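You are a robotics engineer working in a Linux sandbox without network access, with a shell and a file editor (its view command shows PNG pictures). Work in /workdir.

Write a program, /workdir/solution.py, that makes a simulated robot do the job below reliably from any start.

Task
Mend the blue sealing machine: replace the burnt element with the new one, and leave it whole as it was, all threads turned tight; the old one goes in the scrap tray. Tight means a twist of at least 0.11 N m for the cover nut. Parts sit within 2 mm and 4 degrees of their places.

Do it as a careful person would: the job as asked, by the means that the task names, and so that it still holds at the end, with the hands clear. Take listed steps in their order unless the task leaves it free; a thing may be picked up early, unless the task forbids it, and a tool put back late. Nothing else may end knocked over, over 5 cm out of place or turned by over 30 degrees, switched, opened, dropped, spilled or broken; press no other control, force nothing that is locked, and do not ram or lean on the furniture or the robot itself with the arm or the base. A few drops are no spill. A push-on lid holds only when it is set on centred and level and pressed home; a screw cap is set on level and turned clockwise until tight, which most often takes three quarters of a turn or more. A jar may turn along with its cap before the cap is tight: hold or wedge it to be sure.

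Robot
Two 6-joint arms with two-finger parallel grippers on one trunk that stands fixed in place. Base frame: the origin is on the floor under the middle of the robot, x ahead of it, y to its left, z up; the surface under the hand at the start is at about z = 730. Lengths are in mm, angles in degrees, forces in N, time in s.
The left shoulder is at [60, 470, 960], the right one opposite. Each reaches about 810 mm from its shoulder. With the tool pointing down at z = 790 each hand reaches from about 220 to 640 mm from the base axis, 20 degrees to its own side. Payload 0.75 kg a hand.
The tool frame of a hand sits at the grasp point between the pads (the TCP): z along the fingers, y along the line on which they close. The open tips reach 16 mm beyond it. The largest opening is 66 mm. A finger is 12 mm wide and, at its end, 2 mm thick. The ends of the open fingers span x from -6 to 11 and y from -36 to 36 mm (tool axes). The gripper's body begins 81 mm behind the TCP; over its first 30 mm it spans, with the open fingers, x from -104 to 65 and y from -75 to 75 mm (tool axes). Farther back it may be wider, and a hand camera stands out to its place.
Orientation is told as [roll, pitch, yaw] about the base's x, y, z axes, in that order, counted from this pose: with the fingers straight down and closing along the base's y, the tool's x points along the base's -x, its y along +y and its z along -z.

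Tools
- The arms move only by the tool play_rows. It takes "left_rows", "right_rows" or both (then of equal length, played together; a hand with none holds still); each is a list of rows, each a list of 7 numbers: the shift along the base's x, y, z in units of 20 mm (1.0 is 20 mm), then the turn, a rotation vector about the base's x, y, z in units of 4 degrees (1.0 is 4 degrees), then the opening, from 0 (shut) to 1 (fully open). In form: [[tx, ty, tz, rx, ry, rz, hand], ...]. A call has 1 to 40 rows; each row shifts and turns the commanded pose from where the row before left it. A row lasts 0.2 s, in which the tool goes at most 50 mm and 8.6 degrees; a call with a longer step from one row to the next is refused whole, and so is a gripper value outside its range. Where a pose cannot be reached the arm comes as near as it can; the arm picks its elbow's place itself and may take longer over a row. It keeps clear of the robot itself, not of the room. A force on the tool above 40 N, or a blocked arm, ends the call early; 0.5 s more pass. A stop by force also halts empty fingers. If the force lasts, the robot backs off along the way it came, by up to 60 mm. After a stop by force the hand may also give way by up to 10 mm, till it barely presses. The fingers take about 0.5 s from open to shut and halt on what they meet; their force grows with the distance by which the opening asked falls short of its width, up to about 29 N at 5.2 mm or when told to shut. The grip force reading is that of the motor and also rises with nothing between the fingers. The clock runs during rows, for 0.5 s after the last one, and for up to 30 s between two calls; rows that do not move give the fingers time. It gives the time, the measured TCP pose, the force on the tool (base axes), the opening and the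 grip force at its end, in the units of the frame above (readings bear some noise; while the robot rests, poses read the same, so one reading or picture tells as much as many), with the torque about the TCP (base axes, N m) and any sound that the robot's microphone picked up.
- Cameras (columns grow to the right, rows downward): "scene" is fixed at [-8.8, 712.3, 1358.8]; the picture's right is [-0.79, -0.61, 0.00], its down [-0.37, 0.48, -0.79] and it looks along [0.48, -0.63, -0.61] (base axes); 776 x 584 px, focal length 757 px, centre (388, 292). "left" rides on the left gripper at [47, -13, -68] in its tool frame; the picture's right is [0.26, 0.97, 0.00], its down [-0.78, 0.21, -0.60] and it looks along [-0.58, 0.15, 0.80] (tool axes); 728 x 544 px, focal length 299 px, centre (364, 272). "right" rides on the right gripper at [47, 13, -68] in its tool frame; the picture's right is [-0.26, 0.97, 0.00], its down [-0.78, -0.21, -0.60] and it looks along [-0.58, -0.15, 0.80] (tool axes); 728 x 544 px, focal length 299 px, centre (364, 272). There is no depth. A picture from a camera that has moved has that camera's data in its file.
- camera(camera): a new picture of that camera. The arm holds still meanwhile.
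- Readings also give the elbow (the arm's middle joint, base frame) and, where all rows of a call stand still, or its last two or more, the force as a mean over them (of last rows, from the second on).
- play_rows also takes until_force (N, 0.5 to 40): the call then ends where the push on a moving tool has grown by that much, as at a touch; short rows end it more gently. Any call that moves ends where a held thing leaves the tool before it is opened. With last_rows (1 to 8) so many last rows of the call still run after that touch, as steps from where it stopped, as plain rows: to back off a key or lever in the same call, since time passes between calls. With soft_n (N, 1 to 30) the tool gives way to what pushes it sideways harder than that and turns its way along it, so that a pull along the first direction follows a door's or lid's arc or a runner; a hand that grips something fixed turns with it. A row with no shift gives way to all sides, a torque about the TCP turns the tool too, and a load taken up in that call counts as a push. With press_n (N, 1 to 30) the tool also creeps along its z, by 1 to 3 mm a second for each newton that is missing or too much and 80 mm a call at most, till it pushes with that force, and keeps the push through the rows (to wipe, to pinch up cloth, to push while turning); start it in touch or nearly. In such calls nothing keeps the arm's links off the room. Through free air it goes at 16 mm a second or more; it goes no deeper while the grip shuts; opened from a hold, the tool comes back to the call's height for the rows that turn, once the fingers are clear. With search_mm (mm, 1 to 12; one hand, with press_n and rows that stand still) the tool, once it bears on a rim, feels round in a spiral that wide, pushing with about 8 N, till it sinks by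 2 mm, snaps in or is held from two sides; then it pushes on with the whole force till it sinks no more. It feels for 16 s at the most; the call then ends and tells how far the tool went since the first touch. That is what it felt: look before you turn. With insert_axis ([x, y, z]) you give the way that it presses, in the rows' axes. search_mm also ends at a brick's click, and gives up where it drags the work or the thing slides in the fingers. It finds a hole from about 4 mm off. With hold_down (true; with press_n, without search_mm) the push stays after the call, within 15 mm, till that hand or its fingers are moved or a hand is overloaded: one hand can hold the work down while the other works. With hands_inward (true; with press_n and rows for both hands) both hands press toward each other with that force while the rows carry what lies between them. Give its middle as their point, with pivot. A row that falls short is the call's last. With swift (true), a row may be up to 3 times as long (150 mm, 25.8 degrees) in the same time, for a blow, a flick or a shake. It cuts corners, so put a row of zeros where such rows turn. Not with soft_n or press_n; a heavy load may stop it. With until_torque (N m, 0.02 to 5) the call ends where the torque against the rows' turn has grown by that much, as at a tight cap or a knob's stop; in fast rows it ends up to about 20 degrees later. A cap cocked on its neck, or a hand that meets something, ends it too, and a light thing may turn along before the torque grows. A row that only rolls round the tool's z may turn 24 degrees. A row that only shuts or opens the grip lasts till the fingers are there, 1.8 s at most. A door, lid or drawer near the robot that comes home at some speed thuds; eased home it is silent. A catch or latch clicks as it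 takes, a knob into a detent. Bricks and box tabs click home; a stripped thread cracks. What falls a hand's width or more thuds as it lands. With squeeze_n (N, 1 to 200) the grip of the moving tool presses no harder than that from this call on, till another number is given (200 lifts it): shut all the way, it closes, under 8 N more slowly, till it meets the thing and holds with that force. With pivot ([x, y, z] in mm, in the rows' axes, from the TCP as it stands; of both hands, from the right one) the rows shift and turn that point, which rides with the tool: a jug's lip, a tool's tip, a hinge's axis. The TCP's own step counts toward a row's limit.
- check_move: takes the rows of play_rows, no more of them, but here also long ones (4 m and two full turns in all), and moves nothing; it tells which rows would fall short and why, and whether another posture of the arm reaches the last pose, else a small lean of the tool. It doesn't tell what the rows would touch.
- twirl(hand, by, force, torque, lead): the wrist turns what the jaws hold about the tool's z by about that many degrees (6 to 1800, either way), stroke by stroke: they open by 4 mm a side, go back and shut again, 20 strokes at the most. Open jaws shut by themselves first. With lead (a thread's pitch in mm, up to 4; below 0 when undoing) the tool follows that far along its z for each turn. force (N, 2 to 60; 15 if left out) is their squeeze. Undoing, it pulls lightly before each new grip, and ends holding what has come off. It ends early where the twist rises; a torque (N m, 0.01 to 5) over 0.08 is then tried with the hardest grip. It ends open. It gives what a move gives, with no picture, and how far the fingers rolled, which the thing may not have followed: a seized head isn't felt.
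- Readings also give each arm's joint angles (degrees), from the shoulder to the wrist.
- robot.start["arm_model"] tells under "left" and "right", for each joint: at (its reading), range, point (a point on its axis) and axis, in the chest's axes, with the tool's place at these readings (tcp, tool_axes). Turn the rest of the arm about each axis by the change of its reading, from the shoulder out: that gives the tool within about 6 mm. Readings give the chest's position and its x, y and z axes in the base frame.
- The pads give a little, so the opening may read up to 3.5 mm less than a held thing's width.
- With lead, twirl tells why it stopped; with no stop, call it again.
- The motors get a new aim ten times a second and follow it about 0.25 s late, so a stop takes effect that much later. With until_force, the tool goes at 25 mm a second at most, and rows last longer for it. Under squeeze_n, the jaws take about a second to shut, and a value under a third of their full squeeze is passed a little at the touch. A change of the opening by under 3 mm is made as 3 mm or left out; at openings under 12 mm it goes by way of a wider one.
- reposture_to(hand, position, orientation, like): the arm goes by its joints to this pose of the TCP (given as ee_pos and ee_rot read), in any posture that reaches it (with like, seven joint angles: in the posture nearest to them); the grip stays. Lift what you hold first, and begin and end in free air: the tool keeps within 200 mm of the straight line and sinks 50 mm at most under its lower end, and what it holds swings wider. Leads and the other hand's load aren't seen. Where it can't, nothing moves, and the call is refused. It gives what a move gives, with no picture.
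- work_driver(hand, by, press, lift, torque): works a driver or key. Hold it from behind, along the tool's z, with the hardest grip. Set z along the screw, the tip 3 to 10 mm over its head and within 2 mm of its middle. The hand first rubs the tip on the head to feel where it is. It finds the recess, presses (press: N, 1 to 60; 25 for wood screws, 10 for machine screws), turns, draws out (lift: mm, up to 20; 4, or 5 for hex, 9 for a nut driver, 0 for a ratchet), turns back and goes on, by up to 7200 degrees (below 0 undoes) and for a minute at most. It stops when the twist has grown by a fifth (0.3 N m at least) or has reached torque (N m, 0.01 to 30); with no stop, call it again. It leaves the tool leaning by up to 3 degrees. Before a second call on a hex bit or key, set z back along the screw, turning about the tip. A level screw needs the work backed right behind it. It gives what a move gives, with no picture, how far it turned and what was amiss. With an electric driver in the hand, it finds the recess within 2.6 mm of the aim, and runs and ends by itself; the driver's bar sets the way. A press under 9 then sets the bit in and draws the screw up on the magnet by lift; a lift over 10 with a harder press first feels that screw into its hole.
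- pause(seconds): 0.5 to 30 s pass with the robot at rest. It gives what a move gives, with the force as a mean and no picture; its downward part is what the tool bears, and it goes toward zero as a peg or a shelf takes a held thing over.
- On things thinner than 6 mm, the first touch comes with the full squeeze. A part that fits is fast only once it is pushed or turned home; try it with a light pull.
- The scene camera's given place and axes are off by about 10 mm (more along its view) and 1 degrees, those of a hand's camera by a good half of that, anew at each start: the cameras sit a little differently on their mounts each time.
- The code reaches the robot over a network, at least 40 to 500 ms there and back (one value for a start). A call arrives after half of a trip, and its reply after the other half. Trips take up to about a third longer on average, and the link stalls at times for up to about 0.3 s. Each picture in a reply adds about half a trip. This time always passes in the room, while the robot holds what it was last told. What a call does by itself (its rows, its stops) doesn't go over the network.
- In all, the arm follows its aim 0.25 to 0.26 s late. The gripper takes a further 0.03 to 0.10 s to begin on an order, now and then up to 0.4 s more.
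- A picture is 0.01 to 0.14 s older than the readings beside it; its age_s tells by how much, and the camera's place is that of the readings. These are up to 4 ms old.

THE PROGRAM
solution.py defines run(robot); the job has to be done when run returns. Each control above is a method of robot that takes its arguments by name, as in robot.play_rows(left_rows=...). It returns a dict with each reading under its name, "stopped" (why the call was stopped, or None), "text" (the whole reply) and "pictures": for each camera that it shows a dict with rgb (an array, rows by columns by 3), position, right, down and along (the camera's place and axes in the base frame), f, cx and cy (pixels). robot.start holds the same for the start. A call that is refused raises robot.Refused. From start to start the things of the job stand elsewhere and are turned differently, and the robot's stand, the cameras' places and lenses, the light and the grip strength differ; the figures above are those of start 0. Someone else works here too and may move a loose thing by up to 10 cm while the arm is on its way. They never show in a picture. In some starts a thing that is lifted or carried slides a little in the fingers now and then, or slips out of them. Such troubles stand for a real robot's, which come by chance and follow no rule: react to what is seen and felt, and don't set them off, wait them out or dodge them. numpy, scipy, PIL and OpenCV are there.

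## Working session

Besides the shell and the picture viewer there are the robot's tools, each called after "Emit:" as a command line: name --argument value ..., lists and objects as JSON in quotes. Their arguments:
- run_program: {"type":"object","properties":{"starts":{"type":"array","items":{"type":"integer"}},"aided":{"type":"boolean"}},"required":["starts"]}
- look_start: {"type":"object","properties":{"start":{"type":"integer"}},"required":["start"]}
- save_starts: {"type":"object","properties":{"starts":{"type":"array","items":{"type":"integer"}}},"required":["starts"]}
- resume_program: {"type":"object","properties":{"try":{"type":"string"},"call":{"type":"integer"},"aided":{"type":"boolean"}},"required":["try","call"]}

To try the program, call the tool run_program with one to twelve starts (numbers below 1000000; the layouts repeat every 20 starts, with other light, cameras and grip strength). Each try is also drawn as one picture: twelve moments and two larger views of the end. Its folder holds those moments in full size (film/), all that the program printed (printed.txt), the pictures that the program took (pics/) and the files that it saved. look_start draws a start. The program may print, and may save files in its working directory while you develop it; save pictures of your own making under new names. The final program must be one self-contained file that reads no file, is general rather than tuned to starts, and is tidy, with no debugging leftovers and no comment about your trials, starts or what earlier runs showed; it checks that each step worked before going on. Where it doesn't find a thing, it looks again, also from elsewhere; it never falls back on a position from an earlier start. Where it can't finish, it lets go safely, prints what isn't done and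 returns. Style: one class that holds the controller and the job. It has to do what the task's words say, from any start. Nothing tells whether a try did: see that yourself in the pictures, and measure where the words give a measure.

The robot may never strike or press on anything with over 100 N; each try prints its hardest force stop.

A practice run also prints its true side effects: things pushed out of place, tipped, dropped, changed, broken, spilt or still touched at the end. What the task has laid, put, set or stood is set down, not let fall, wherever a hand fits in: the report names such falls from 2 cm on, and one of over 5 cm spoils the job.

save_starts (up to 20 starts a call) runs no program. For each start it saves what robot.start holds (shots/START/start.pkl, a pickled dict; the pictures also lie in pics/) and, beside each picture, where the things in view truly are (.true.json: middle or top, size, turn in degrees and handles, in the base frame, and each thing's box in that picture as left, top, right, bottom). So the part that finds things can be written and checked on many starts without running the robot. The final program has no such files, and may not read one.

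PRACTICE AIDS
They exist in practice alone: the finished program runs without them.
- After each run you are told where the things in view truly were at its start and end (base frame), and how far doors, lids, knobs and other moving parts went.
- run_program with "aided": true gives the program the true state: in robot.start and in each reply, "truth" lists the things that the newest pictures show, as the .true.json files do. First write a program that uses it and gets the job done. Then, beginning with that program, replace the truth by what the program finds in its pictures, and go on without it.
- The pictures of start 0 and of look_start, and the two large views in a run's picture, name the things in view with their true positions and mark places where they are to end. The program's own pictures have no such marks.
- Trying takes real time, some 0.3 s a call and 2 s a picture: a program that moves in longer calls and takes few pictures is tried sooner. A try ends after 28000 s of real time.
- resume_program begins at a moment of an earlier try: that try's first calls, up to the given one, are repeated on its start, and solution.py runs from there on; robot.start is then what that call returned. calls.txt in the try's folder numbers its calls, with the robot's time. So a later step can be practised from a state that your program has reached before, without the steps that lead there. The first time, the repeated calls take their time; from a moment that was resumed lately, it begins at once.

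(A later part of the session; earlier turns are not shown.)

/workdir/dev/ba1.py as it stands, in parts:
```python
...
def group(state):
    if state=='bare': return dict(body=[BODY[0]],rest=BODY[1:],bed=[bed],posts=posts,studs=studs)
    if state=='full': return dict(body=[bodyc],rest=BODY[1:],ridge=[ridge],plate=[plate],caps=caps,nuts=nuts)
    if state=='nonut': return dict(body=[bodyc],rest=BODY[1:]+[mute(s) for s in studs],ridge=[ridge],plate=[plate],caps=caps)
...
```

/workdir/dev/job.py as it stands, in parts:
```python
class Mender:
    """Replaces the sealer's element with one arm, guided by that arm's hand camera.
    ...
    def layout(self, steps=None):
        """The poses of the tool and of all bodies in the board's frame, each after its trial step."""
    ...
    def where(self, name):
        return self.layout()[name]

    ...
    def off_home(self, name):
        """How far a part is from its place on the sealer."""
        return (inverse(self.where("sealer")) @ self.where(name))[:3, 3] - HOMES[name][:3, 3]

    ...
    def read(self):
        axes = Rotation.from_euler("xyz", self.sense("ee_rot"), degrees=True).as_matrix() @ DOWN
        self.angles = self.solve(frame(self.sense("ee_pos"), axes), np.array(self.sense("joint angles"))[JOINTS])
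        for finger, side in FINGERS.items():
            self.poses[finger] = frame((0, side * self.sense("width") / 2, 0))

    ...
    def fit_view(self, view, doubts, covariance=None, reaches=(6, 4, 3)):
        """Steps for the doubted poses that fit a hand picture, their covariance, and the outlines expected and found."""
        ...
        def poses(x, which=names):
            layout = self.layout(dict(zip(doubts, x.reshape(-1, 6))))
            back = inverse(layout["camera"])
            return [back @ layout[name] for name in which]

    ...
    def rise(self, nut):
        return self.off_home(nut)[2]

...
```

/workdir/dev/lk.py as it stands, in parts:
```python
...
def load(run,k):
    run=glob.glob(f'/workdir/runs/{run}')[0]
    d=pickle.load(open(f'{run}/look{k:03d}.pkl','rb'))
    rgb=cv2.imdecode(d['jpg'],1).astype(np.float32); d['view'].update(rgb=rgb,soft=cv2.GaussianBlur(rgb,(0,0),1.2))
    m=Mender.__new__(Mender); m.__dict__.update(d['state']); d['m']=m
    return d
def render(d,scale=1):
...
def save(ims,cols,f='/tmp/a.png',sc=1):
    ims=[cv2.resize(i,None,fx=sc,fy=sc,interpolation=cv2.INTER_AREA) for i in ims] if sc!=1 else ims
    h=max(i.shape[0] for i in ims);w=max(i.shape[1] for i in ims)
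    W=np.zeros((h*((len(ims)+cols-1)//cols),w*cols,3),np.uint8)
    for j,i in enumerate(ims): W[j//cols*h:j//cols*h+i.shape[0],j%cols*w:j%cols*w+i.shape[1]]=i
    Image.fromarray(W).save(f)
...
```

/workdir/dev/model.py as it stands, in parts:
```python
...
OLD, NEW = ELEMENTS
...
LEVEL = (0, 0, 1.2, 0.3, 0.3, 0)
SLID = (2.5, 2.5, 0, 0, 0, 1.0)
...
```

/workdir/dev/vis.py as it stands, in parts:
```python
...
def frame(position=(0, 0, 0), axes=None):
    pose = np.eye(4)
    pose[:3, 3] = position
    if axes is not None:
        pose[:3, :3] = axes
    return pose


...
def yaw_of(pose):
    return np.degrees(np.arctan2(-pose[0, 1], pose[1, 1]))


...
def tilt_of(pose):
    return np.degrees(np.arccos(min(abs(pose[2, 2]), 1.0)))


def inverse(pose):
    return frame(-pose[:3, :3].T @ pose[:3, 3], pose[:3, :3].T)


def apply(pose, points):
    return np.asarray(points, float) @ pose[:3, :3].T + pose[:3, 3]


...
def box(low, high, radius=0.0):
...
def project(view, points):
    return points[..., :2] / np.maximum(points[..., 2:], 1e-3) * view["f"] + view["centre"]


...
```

```bash
cd /workdir; awk '/checkpoint scrap_old/{f=1} /checkpoint fit_newel/{f=0} f' runs/035_start49/log.txt | sed -E 's/ M=\[[^]]*\]//; s/ lag=.*//' | cut -c1-210 | head -60;  awk '/checkpoint tighten_nut1/{f=1} /checkpoint mishap2/{f=0} f' runs/035_start49/log.txt | sed -E 's/ M=\[[^]]*\]//; s/ lag=.*//' | cut -c1-250
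```

```text
== checkpoint scrap_oldelement 352 681.0
      . [353] t=686.3 p=[-104.78  109.83  150.83] yaw=0.3 tilt=[ 0.7  -0.64] F=[4.3, -4.7, -1.0] w=65.9 g=0.2
look 83 [354] board:0.96/409[ 0.26 -0.05 -0.26] sealer:0.96/148[1.31 0.53 0.18] new element:0.96/261[ 0.31  0.03 -0.34  0.01]
      . [355] t=694.2 p=[-111.66  159.8    55.87] yaw=-89.9 tilt=[ 0.14 -0.7 ] F=[0.9, -0.5, 2.5] w=25.9 g=0.1
look 84 [356] board:0.93/280[-0.08 -0.56 -0.24] sealer:0.17/8[0.66 0.32 0.21] new element:0.94/272[-0.04 -0.22  0.06 -0.02]
      . [357] t=696.1 p=[-114.53  160.39   40.44] yaw=-89.5 tilt=[-0.36 -0.12] F=[0.5, -0.5, 3.7] w=25.9 g=0.1
      . [358] t=697.5 p=[-111.77  159.25   43.76] yaw=-90.5 tilt=[0.34 0.06] F=[-1.1, 1.7, -5.6] w=25.9 g=0.1
      . [359] t=698.8 p=[-115.53  158.74   42.25] yaw=-89.8 tilt=[-0.25  0.01] F=[-0.8, -0.4, 1.9] w=25.9 g=0.3
look 85 [360] board:0.84/279[-0.18 -0.89 -0.23] sealer:0.00/1[0. 0. 0.] new element:0.84/278[ 0.01 -0.17 -0.13 -0.07]
      . [361] t=700.6 p=[-114.74  159.5    27.79] yaw=-90.5 tilt=[0.02 0.07] F=[0.5, -1.2, 2.6] w=25.9 g=0.0
      . [362] t=702.0 p=[-113.98  159.94   27.09] yaw=-90.0 tilt=[-0.27  0.05] F=[-5.3, 1.0, 2.2] w=25.9 g=0.0
      . [363] t=703.3 p=[-111.57  158.69   29.55] yaw=-90.1 tilt=[ 0.15 -0.2 ] F=[1.0, 1.5, -4.6] w=25.9 g=0.1
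look 86 [364] board:0.84/277[ 0.05 -0.63 -0.22] sealer:0.00/0[0. 0. 0.] new element:0.84/277[-0.15 -0.08  0.03  0.04]
      . [365] t=705.4 p=[-112.01  158.39   28.49] yaw=-90.2 tilt=[ 0.25 -0.56] F=[1.7, 0.2, 0.1] w=13.0 g=32.5
      . [366] t=708.3 p=[-110.65  158.2    46.26] yaw=-90.0 tilt=[ 0.49 -0.34] F=[0.3, 0.6, -5.6] w=13.0 g=32.7
      . [367] t=713.2 p=[-1.08 46.32 98.07] yaw=-89.7 tilt=[-0.14 -0.57] F=[1.1, -0.1, 2.9] w=13.0 g=33.2
look 87 [368] board:0.98/132[-0.11 -0.01  0.15] sealer:0.98/132[0.37 0.59 0.13] new element:0.91/149[-0.19 -0.39  0.31  0.97 -0.06 -0.24]
      . [369] t=715.0 p=[-2.74 47.55 86.77] yaw=-90.0 tilt=[-0.03 -1.25] F=[0.8, -1.5, 3.9] w=13.0 g=32.5
      . [370] t=716.3 p=[-1.68 50.53 86.82] yaw=-89.6 tilt=[-0.52 -1.38] F=[-1.7, -0.6, -5.1] w=13.0 g=33.3
      . [371] t=717.7 p=[ 0.43 49.65 89.75] yaw=-89.6 tilt=[ 0.1  -1.53] F=[0.1, -0.3, -6.1] w=13.0 g=33.2
      . [372] t=719.9 p=[ 0.98 49.22 85.66] yaw=-89.5 tilt=[ 0.4  -1.54] F=[-1.0, 1.5, 6.3] w=13.0 g=32.5
      . [373] t=721.4 p=[-0.34 48.44 83.25] yaw=-89.4 tilt=[ 0.1  -1.47] F=[2.7, -0.8, 2.1] w=13.0 g=33.1
      . [374] t=723.9 p=[ 0.52 47.89 77.41] yaw=-89.8 tilt=[ 0.25 -1.79] F=[-2.1, 2.9, 12.4] w=13.0 g=33.3
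      . [375] t=725.7 p=[ 1.22 47.64 77.13] yaw=-89.7 tilt=[ 0.46 -1.78] F=[-5.9, 5.7, 17.8] w=13.0 g=33.1
      . [376] t=727.0 p=[ 0.97 47.92 78.03] yaw=-89.8 tilt=[ 0.15 -1.58] F=[-5.6, 4.2, 0.3] w=13.0 g=33.2
      . [377] t=728.6 p=[ 1.32 46.99 78.01] yaw=-89.6 tilt=[ 0.28 -1.78] F=[-2.4, 2.4, 1.5] w=25.9 g=0.1
      . [378] t=730.5 p=[  2.58  46.57 100.13] yaw=-89.4 tilt=[ 0.27 -1.77] F=[0.5, -0.6, -4.6] w=25.9 g=0.0
      . [379] t=732.3 p=[  5.77  45.5  146.41] yaw=-89.0 tilt=[ 0.87 -1.73] F=[0.9, -0.7, -5.3] w=25.9 g=0.1
      . [380] t=738.4 p=[ 12.11   0.05 144.52] yaw=0.1 tilt=[0.3  0.49] F=[-5.2, 4.5, 0.7] w=65.9 g=0.1
look 88 [381] board:0.70/563[-0.48  0.03  0.14] sealer:0.70/563[-0.21 -0.22 -0.01] new element:0.47/288[ 1.87  0.02  2.5  -1.86  0.09]
      . [382] t=742.5 p=[  8.25  -6.61 145.58] yaw=-44.6 tilt=[ 0.1 -0.1] F=[-3.0, 2.2, 0.5] w=65.9 g=0.1
look 89 [383] board:0.92/459[-0.4  -0.09  0.02] sealer:0.92/459[ 0.13  0.91 -0.06] new element:0.85/221[ 0.68  1.01  0.2  -2.14  0.51]
== MISHAP fit ('new element',) RuntimeError('the new element does not sit in its place') check_home <- fit <- wrapped
   truth new(381,190,811;-89;4) cover(372,429,746;-89;0) cap(304,210,748;-90;0) cap(299,172,748;0;0) nut(306,253,748;162;0) nut(305,305,748;138;0) old(260,19,746;-90;0) sealer(375,190,794;-90;0) tray(260,20,751
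== checkpoint mishap1 383 742.5
      . [384] t=744.2 p=[  8.07  -7.4  145.48] yaw=-44.6 tilt=[-0.03  0.16] F=[-1.7, 1.8, -0.3] w=65.9 g=0.0
      . [385] t=745.6 p=[  8.17  -7.4  145.58] yaw=-44.6 tilt=[-0.03  0.16] F=[-1.0, 1.8, 0.2] w=65.9 g=0.0
      . [386] t=749.2 p=[ 11.77  -0.54 185.25] yaw=0.3 tilt=[-0.13  0.38] F=[0.5, -1.3, -3.9] w=65.9 g=0.1
spot 90 [387] new element in board of 2 0.70 [ 1.32 -3.13 69.69] yaw 1.7 tilt 0.0
spot 91 [387] new element in board of 2 0.70 [ 1.32 -3.12 69.71] yaw 1.7 tilt 0.0
spot 92 [387] new element in board of 4 0.85 [ 1.18 -0.3  69.97] yaw 0.9 tilt 4.0
look 93 [387] board:0.86/583[-0.46 -0.07  0.12] sealer:0.87/299[-0.04 -0.39  0.04] new element:0.85/284[-0.12  0.04  0.08 -0.04 -0.01]
      . [388] t=753.8 p=[ 13.77  -1.98 192.04] yaw=0.3 tilt=[0.29 0.19] F=[-0.8, -1.0, -4.6] w=65.9 g=0.1
look 94 [389] board:0.87/562[-0.67  0.02  0.01] sealer:0.86/285[ 0.11 -0.05  0.03] new element:0.88/278[ 0.21  0.32  0.1  -0.04 -0.02]
      . [390] t=761.8 p=[  2.68  50.02 108.21] yaw=-89.4 tilt=[-0.09 -4.87] F=[0.8, -1.3, 3.2] w=25.9 g=0.2
look 95 [391] board:0.93/423[-0.23  0.01 -0.06] sealer:0.84/178[ 0.2  -1.08  0.07] new element:0.97/246[ 0.27 -0.43 -0.83 -0.    0.13]
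      . [392] t=763.7 p=[ 2.57 52.23 93.28] yaw=-89.0 tilt=[-0.4  -3.96] F=[-0.3, 1.3, 2.6] w=25.9 g=0.1
      . [393] t=765.0 p=[ 1.36 46.58 93.22] yaw=-89.5 tilt=[ 0.38 -4.13] F=[7.0, -3.9, -1.9] w=25.9 g=0.2
      . [394] t=766.4 p=[ 0.61 45.81 93.38] yaw=-89.5 tilt=[ 0.19 -4.34] F=[4.7, -4.4, -4.4] w=25.9 g=0.1
look 96 [395] board:0.79/408[-0.31  0.01 -0.05] sealer:0.67/161[ 0.06 -0.92  0.03] new element:0.89/247[-0.07  0.14 -0.44 -0.3  -0.13]
      . [396] t=768.3 p=[ 0.4  46.65 77.43] yaw=-89.2 tilt=[-0.14 -4.44] F=[0.2, -0.7, 2.8] w=25.9 g=0.1
      . [397] t=769.6 p=[ 1.21 49.62 78.37] yaw=-89.7 tilt=[-0.32 -4.02] F=[3.2, -4.9, -3.7] w=25.9 g=0.1
      . [398] t=771.0 p=[ 1.39 48.37 79.5 ] yaw=-88.9 tilt=[-0.1  -4.63] F=[5.9, -3.9, -3.7] w=25.9 g=0.0
look 97 [399] board:0.86/402[-0.16  0.    0.07] sealer:0.77/142[ 0.   -1.06  0.14] new element:0.89/260[-0.08 -0.   -0.18  0.01  0.09]
      . [400] t=773.0 p=[ 1.04 48.55 79.38] yaw=-88.8 tilt=[ 0.12 -4.52] F=[6.8, -3.6, 0.4] w=13.0 g=32.9
      . [401] t=776.0 p=[ 2.08 48.15 96.87] yaw=-89.0 tilt=[ 0.28 -4.61] F=[2.0, -1.1, -5.1] w=13.0 g=32.9
      . [402] t=777.8 p=[  1.32  49.52 101.8 ] yaw=-89.9 tilt=[ 0.01 -0.17] F=[-5.0, 4.4, 0.2] w=13.0 g=32.7
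look 98 [403] board:0.97/143[-0.38 -0.06  0.1 ] sealer:0.97/143[ 0.1  -0.75  0.  ] new element:0.84/152[-0.23  0.15  0.06  0.45 -0.02 -0.36]
      . [404] t=779.6 p=[-0.13 46.89 94.19] yaw=-89.4 tilt=[ 0.17 -0.66] F=[1.5, 0.5, 2.9] w=13.0 g=32.5
      . [405] t=780.9 p=[-1.47 47.65 90.98] yaw=-89.3 tilt=[ 0.16 -0.68] F=[-0.1, -1.6, 3.1] w=13.0 g=32.8
== checkpoint tighten_nut1 623 1181.2
      . [624] t=1184.7 p=[-43.07 115.43 149.09] yaw=0.1 tilt=[ 0.64 -0.13] F=[5.5, -4.4, -1.3] w=65.9 g=0.0
look 133 [625] board:0.86/246[-0.2  -0.13 -0.21] sealer:0.85/198[ 0.41 -0.39 -0.26] nut 2:0.91/48[0.6  0.38 0.05]
      . [626] t=1188.1 p=[-52.26 116.98  47.45] yaw=0.6 tilt=[ 0.03 -0.3 ] F=[1.3, -1.2, 3.0] w=31.7 g=0.1
look 134 [627] board:0.79/155[-0.33 -0.14  0.14] sealer:0.74/83[ 1.18 -0.76  0.04] nut 2:0.85/72[-0.54 -0.57  0.1 ]
      . [628] t=1189.8 p=[-54.03 115.78  38.46] yaw=-0.6 tilt=[-0.01  0.02] F=[-7.5, 4.5, 8.6] w=31.7 g=0.1
      . [629] t=1191.2 p=[-54.22 114.69  37.45] yaw=-0.7 tilt=[-0.12  0.11] F=[-12.0, 6.3, 13.6] w=31.0 g=0.1
look 135 [630] board:0.72/171[-0.28 -0.12  0.17] sealer:0.68/98[ 1.43 -0.5   0.01] nut 2:0.79/73[0.22 0.07 0.06]
   [631] stopped in row 2 (left hand): the force on the tool passed its limit at 40 N (the readings are from after the stop); the commanded pose is now the measured one
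      . [631] t=1192.7 p=[-56.98 112.94  31.6 ] yaw=-0.9 tilt=[-0.43  0.13] F=[2.4, -3.3, -3.8] w=31.7 g=0.0
== MISHAP tighten ('nut 2',) RuntimeError('a move was stopped in row 2 (left hand): the force on the tool passed its limit at 40 N (the readings are from after the stop); the commanded pose is now the measured one') move <- settle <- approach <- pick
   truth new(369,194,805;-85;0) cover(368,194,803;-85;0) cap(362,281,815;-87;0) cap(376,106,815;-89;0) nut(338,233,807;121;0) nut(305,305,748;138;0) old(260,19,746;-90;0) sealer(365,193,794;-85;0) tray(260,20,751;-90;0)
```

```bash
cd /workdir; awk '/checkpoint fit_cover/{f=1} /checkpoint mishap1/{f=0} f' runs/035_start48/log.txt | grep -E "^look|rise" | cut -c1-170; grep -E "^look.*nut 1:|rise" runs/035_start48/log.txt | head -16 | cut -c1-150; cat runs/035_start*/log.txt | grep -E "^      \." | python3 -c "
import sys,re,numpy as np
v=[]
for l in sys.stdin:
    F=eval(re.search(r'F=(\[[^]]*\])',l).group(1)); g=float(re.search(r' g=(\S+)',l).group(1)); z=float(re.search(r'p=\[([^]]*)\]',l).group(1).split()[2])
    v.append((F[2],g,z))
v=np.array(v); print('open',np.percentile(v[v[:,1]<1,0],[50,90,99,99.5,99.8,100])); print('high',np.percentile(v[v[:,2]>105,0],[50,90,99,100]))"
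```

```text
look 108 [455] board:0.75/253[-0.05 -0.06  0.01] sealer:0.72/207[ 0.4  -0.26  0.06] nut 1:0.90/46[ 0.74  0.32 -0.01]
look 109 [457] board:0.75/132[ 0.1  -0.08  0.12] sealer:0.56/60[ 1.65 -0.49  0.09] nut 1:0.91/72[-0.38 -0.19  0.07]
look 110 [459] board:0.69/140[ 0.64 -0.03 -0.04] sealer:0.41/66[ 1.93 -0.35  0.5 ] nut 1:0.93/74[-0.22 -0.15 -0.02]
look 111 [463] board:0.76/95[0.74 0.04 0.06] sealer:0.86/18[ 0.06 -0.42  0.02] nut 1:0.74/76[-0.94  0.05  0.04]
look 112 [467] board:0.78/186[0.75 0.12 0.02] sealer:0.78/186[ 0.04 -0.5   0.05] nut 1:0.75/60[ 0.86 -0.02 -0.85]
look 113 [474] board:0.77/205[ 0.9  -0.08 -0.05] sealer:0.77/205[-0.64 -0.35  0.19] nut 1:0.93/76[0.43 0.21]
   rise 6.21 [[396.0, -120.0, 813.0, 175.0, 0], [278.0, -121.0, 748.0, 121.0, 0]] [[421.0, -161.0, 794.0, -88.0, 0]]
look 114 [485] board:0.76/208[ 0.97 -0.08 -0.09] sealer:0.76/208[-0.33  0.06  0.06] nut 1:0.92/76[ 0.31 -0.76]
   rise 5.45 [[396.0, -120.0, 813.0, -157.0, 0], [278.0, -121.0, 748.0, 121.0, 0]] [[421.0, -161.0, 794.0, -88.0, 0]]
look 115 [498] board:0.71/207[ 1.08  0.22 -0.53] sealer:0.71/207[-0.23 -0.05  1.21] nut 1:0.76/75[ 0.66 -2.35]
   rise 3.09 [[393.0, -121.0, 812.0, -133.0, 0], [278.0, -121.0, 748.0, 121.0, 0]] [[419.0, -161.0, 794.0, -87.0, 0]]
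look 116 [509] board:0.70/211[ 0.9   0.05 -0.46] sealer:0.70/211[-0.06 -0.21 -0.82] nut 1:0.70/75[ 0.06 -1.19]
   rise 1.91 [[393.0, -121.0, 811.0, -108.0, 0], [278.0, -121.0, 748.0, 121.0, 0]] [[419.0, -161.0, 794.0, -87.0, 0]]
look 117 [520] board:0.66/196[ 0.77  0.06 -0.37] sealer:0.66/196[-0.07  0.02  0.13] nut 1:0.64/75[ 0.11 -1.07]
   rise 0.83 [[393.0, -121.0, 810.0, -79.0, 0], [278.0, -121.0, 748.0, 121.0, 0]] [[419.0, -161.0, 794.0, -87.0, 0]]
look 21 [34] board:0.78/225[0.55 0.18 0.1 ] sealer:0.78/225[-0.06 -0.37  0.24] nut 1:0.83/73[0.67 0.67]
   rise 0.67 [[402.0, -118.0, 807.0, -90.0, 0], [458.0, -202.0, 807.0, -90.0, 0]] [[425.0, -160.0, 794.0, -90.0, 0]]
look 22 [52] board:0.73/189[0.59 0.12 0.03] sealer:0.73/189[-2.19 -0.14  0.07] nut 1:0.74/75[0.6  1.02]
   rise 1.69 [[400.0, -119.0, 809.0, -52.0, 0], [457.0, -202.0, 807.0, -89.0, 0]] [[424.0, -160.0, 794.0, -89.0, 0]]
look 23 [61] board:0.74/189[0.66 0.08 0.02] sealer:0.74/189[-0.4  -0.38  0.15] nut 1:0.81/75[0.55 0.91]
   rise 2.60 [[399.0, -119.0, 809.0, -75.0, 0], [457.0, -202.0, 807.0, -89.0, 0]] [[423.0, -161.0, 794.0, -89.0, 0]]
look 24 [69] board:0.78/195[ 0.53  0.08 -0.03] sealer:0.78/195[ 0.12  0.16 -0.02] nut 1:0.93/76[0.54 0.83]
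   rise 3.43 [[399.0, -119.0, 810.0, -95.0, 0], [457.0, -202.0, 807.0, -89.0, 0]] [[423.0, -161.0, 794.0, -89.0, 0]]
look 25 [79] board:0.81/194[ 0.65  0.07 -0.04] sealer:0.81/194[-0.57 -0.21  0.22] nut 1:0.95/76[0.52 0.88]
   rise 4.31 [[398.0, -119.0, 811.0, -120.0, 0], [456.0, -202.0, 807.0, -89.0, 0]] [[423.0, -161.0, 794.0, -89.0, 0]]
look 26 [87] board:0.79/191[ 0.85  0.09 -0.05] sealer:0.79/191[-1.14 -0.1   0.48] nut 1:0.93/76[0.38 0.91]
   rise 5.22 [[397.0, -119.0, 812.0, -141.0, 0], [456.0, -202.0, 807.0, -88.0, 0]] [[422.0, -161.0, 794.0, -88.0, 0]]
look 27 [97] board:0.80/195[ 0.88  0.13 -0.03] sealer:0.80/195[-0.36 -0.12  0.24] nut 1:0.94/76[0.6 0.9]
   rise 6.12 [[396.0, -120.0, 813.0, -165.0, 0], [455.0, -202.0, 807.0, -88.0, 0]] [[421.0, -161.0, 794.0, -88.0, 0]]
look 28 [106] board:0.79/196[0.49 0.12 0.12] sealer:0.79/196[-0.18  0.42  0.7 ] nut 1:0.96/76[0.45 0.53]
   rise 6.65 [[396.0, -120.0, 813.0, 177.0, 0], [455.0, -202.0, 807.0, -88.0, 0]] [[421.0, -161.0, 794.0, -88.0, 0]]
open [-0.7     2.8     4.      4.4845 19.169  31.9   ]
high [-1.35  2.6   3.7   4.1 ]
```

```bash
cd /workdir; python3 dev/lk.py 3 1.4 crop=180,0,580,330 035_start48:113,114,115,116,117,26
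```

```text
(no output)
```

View /tmp/a.png

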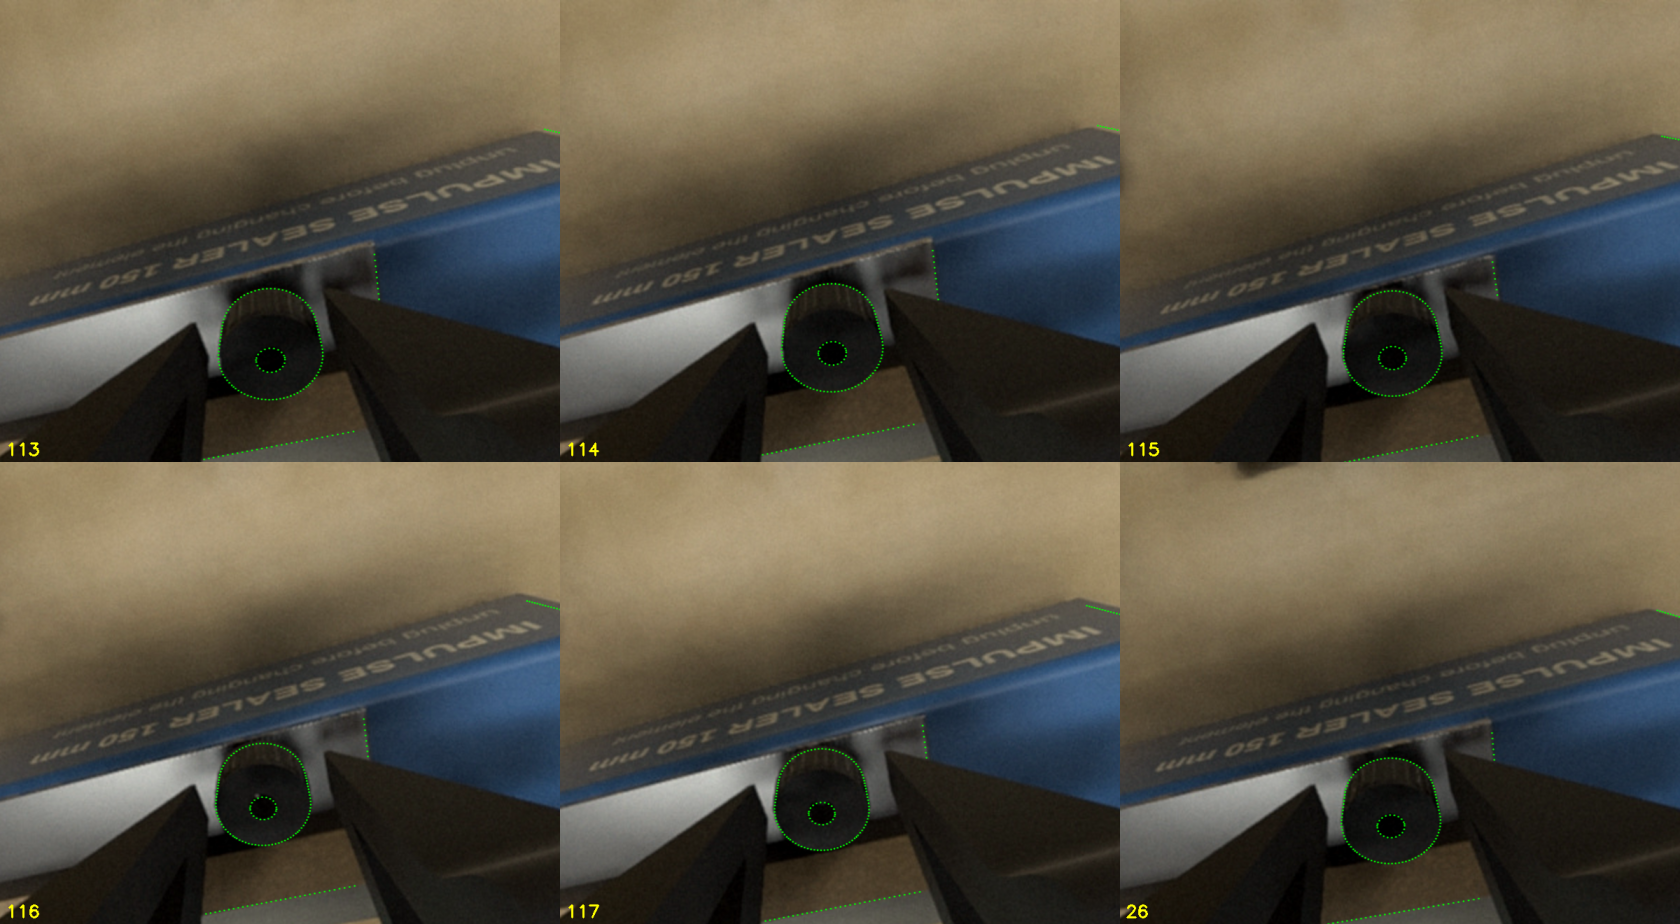

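```bash
cd /workdir; cat > /tmp/t10.py <<'EOF'
exec(open('/workdir/dev/lk.py').read().split("if __name__")[0])
d=load('035_start48',115); m=d['m']; v=d['view']
base=dict(m.poses)
for dx in (0,-1,-2,-3):
  for dz,sz in ((0,1),(-.93,.5)):
    m.poses=dict(base); m.poses['sealer']=base['sealer']@frame((dx,0,0)); m.poses['nut 1']=base['nut 1']@frame((0,0,dz))
    st,cov,o=m.fit_view(v,{'board':LEVEL,'sealer':SLID,'nut 1':(0,.5,sz,0,0,0)})
    L=m.layout(st)
    print(dx,dz,'stud',apply(L['sealer'],(-28,42,0))[:2],'yaw',round(yaw_of(L['sealer']),2),'rise',round(m.rise('nut 1')+st['nut 1'][2],2),st['board'][2:5],o['sealer'],o['nut 1'][1].sum().round())
save([render(d,2)],1)
EOF
python3 /tmp/t10.py
```

```text
0 0 stud [-35.8   39.03] yaw 3.51 rise 3.07 [ 1.06  0.21 -0.51] (array([80.52, 73.89, 51.26]), array([36.54, 60.39, 47.89])) 56.0
0 -0.93 stud [-35.95  39.09] yaw 3.27 rise 3.6 [ 1.14  0.16 -0.67] (array([80.34, 74.52, 50.57]), array([41.62, 67.37, 46.46])) 66.0
-1 0 stud [-35.81  39.02] yaw 3.5 rise 3.07 [ 1.07  0.21 -0.51] (array([80.52, 73.89, 51.26]), array([36.64, 60.82, 47.92])) 56.0
-1 -0.93 stud [-35.95  39.1 ] yaw 3.31 rise 3.56 [ 1.12  0.15 -0.65] (array([80.34, 74.52, 50.6 ]), array([39.73, 67.26, 46.85])) 66.0
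-2 0 stud [-35.82  39.03] yaw 3.5 rise 3.08 [ 1.06  0.21 -0.51] (array([80.33, 73.81, 51.15]), array([36.64, 60.83, 47.95])) 56.0
-2 -0.93 stud [-36.17  39.09] yaw 3.23 rise 3.7 [ 1.05  0.14 -0.55] (array([80.34, 74.53, 50.62]), array([38.64, 67.43, 43.06])) 68.0
-3 0 stud [-35.84  39.02] yaw 3.52 rise 3.06 [ 1.05  0.21 -0.48] (array([81.06, 73.98, 51.84]), array([36.94, 60.35, 48.24])) 56.0
-3 -0.93 stud [-36.39  39.1 ] yaw 3.18 rise 3.82 [ 0.96  0.12 -0.44] (array([80.32, 74.47, 50.47]), array([29.94, 68.33, 34.82])) 68.0
```

View /tmp/a.png

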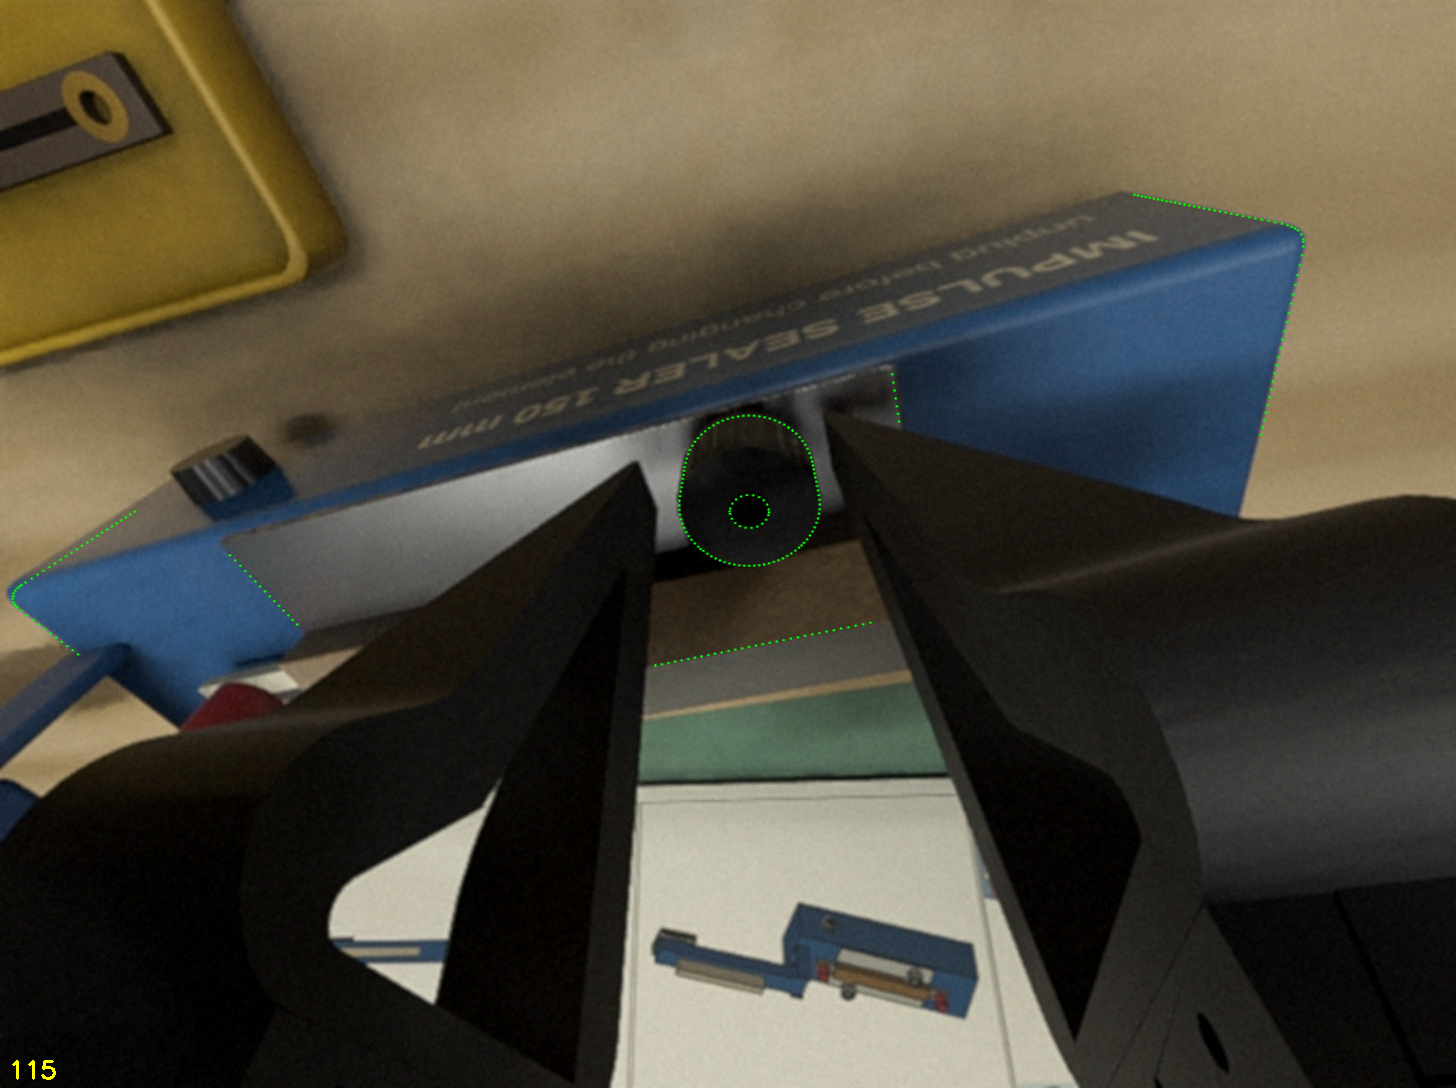

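```bash
cd /workdir; cat > /tmp/t11.py <<'EOF'
exec(open('/workdir/dev/lk.py').read().split("if __name__")[0])
import re,collections
for r in sorted(glob.glob('/workdir/runs/035_*')):
    out=[]
    for c,n in (('fit_newelement',NEW),('fit_cap1','cap 1'),('fit_cap2','cap 2'),('fit_cover','cover'),('tighten_nut1','nut 1'),('tighten_nut2','nut 2')):
        try: s=pickle.load(open(f'{r}/{c}.pkl','rb'))['state']
        except: continue
        m=Mender.__new__(Mender); m.__dict__.update(s)
        out.append(f"{n[:3]} {m.off_home(n).round(1)}"+(f" t{tilt_of(m.poses[n]):.1f}" if n in (NEW,'cover') else ''))
    print(r[-2:],' '.join(out))
d=load('031_start22',104); m=d['m']; v=d['view']; C=m.where('camera')
im=cv2.resize(v['rgb'][0:160,330:620].astype(np.uint8),None,fx=5,fy=5,interpolation=cv2.INTER_CUBIC)
for y in (110-60,110+60):
    pts=box((-120,y-5,0),(-110,y+5,14))
    for q in project(v,apply(inverse(C),pts)): cv2.circle(im,tuple(((q-(330,0)+.5)*5).astype(int).tolist()),2,(0,255,0),-1)
save([im],1)
EOF
python3 /tmp/t11.py
```

```text
40 new [ 0.2 -0.4  0.2] t0.3 cap [-0.  -0.2  0.2] cap [-0.2  0.1  1.1] cov [-0.7  0.4 -0.3] t0.3 nut [ 0.  -0.4  0.3] nut [-0.1 -0.3  0.5]
41 new [-0.2 -0.2  0.1] t0.2 cap [ 0.2 -0.3 -0.1] cap [0.  0.  0.5] cov [-0.9  0.5 -0.5] t0.4 nut [ 0.1 -0.2 -0.6] nut [ 0.1 -0.4 -0.2]
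42 new [ 0.1 -0.1 -0.4] t0.7 cap [-0.1 -0.2 -0. ] cap [-0.1  0.1  0.5] cov [-1.   0.7 -0.5] t0.3 nut [ 0.  -0.2 -0.1] nut [-0.1 -0.2  0.1]
43 new [-0.2 -0.5  0.3] t0.7 cap [-0.1 -0.   0.3] cap [-0.2 -0.3  1.3] cov [-0.9  0.4  0.3] t0.3 nut [-0.1 -0.2 -0.3] nut [ 0.1 -0.5 -0.1]
44 new [-0.3 -0.2  0.1] t0.3 cap [-0.  -0.2  0.2] cap [-0.2 -0.1  1. ] cov [-1.   0.5 -0.2] t0.2 nut [-0.1 -0.3  0.5] nut [-0.2 -0.3  0.5]
45 new [ 0.3 -0.3  0.1] t0.1 cap [-0.  -0.2  0.1] cap [-0.   0.   0.3] cov [ 0.5  0.5 -0.4] t0.2 nut [-0.  -0.1 -0.1] nut [ 0.  -0.1 -0. ]
46 new [-0.3 -0.4  0.4] t0.6 cap [ 0.1 -0.1  0.4] cap [-0.2 -0.3  1.5] cov [0.5 0.3 0.3] t0.3 nut [-0.1 -0.2 -0.4] nut [ 0.1 -0.5  0. ]
47 new [-0.2  0.3 -0.3] t1.0 cap [ 0.  -0.2 -0.1]
48 new [-0.3  0.2  0.3] t0.0 cap [-0.1 -0.1 -0. ] cap [-0.1  0.  -0.2] cov [-1.3  0.2 -0.3] t0.2 nut [-0.2 -0.3 -0.7] nut [-0.2 -0.4 -0.3]
49 new [ 0.5 -0.2  0. ] t0.3 cap [ 0.  -0.2  0. ] cap [-0.2 -0.1  1.2] cov [-0.9  0.3 -0.3] t0.3 nut [ 0.  -0.5  0.3] nut [-0.2 -0.4  0.7]
50 
58 new [0.4 0.3 0.1] t0.2 cap [ 0.  -0.2 -0.1] cap [-0.1  0.1  0.1] cov [-0.7  0.3 -0.4] t0.2 nut [-0.   0.1  0.2] nut [-0.   0.2 -0.3]
```

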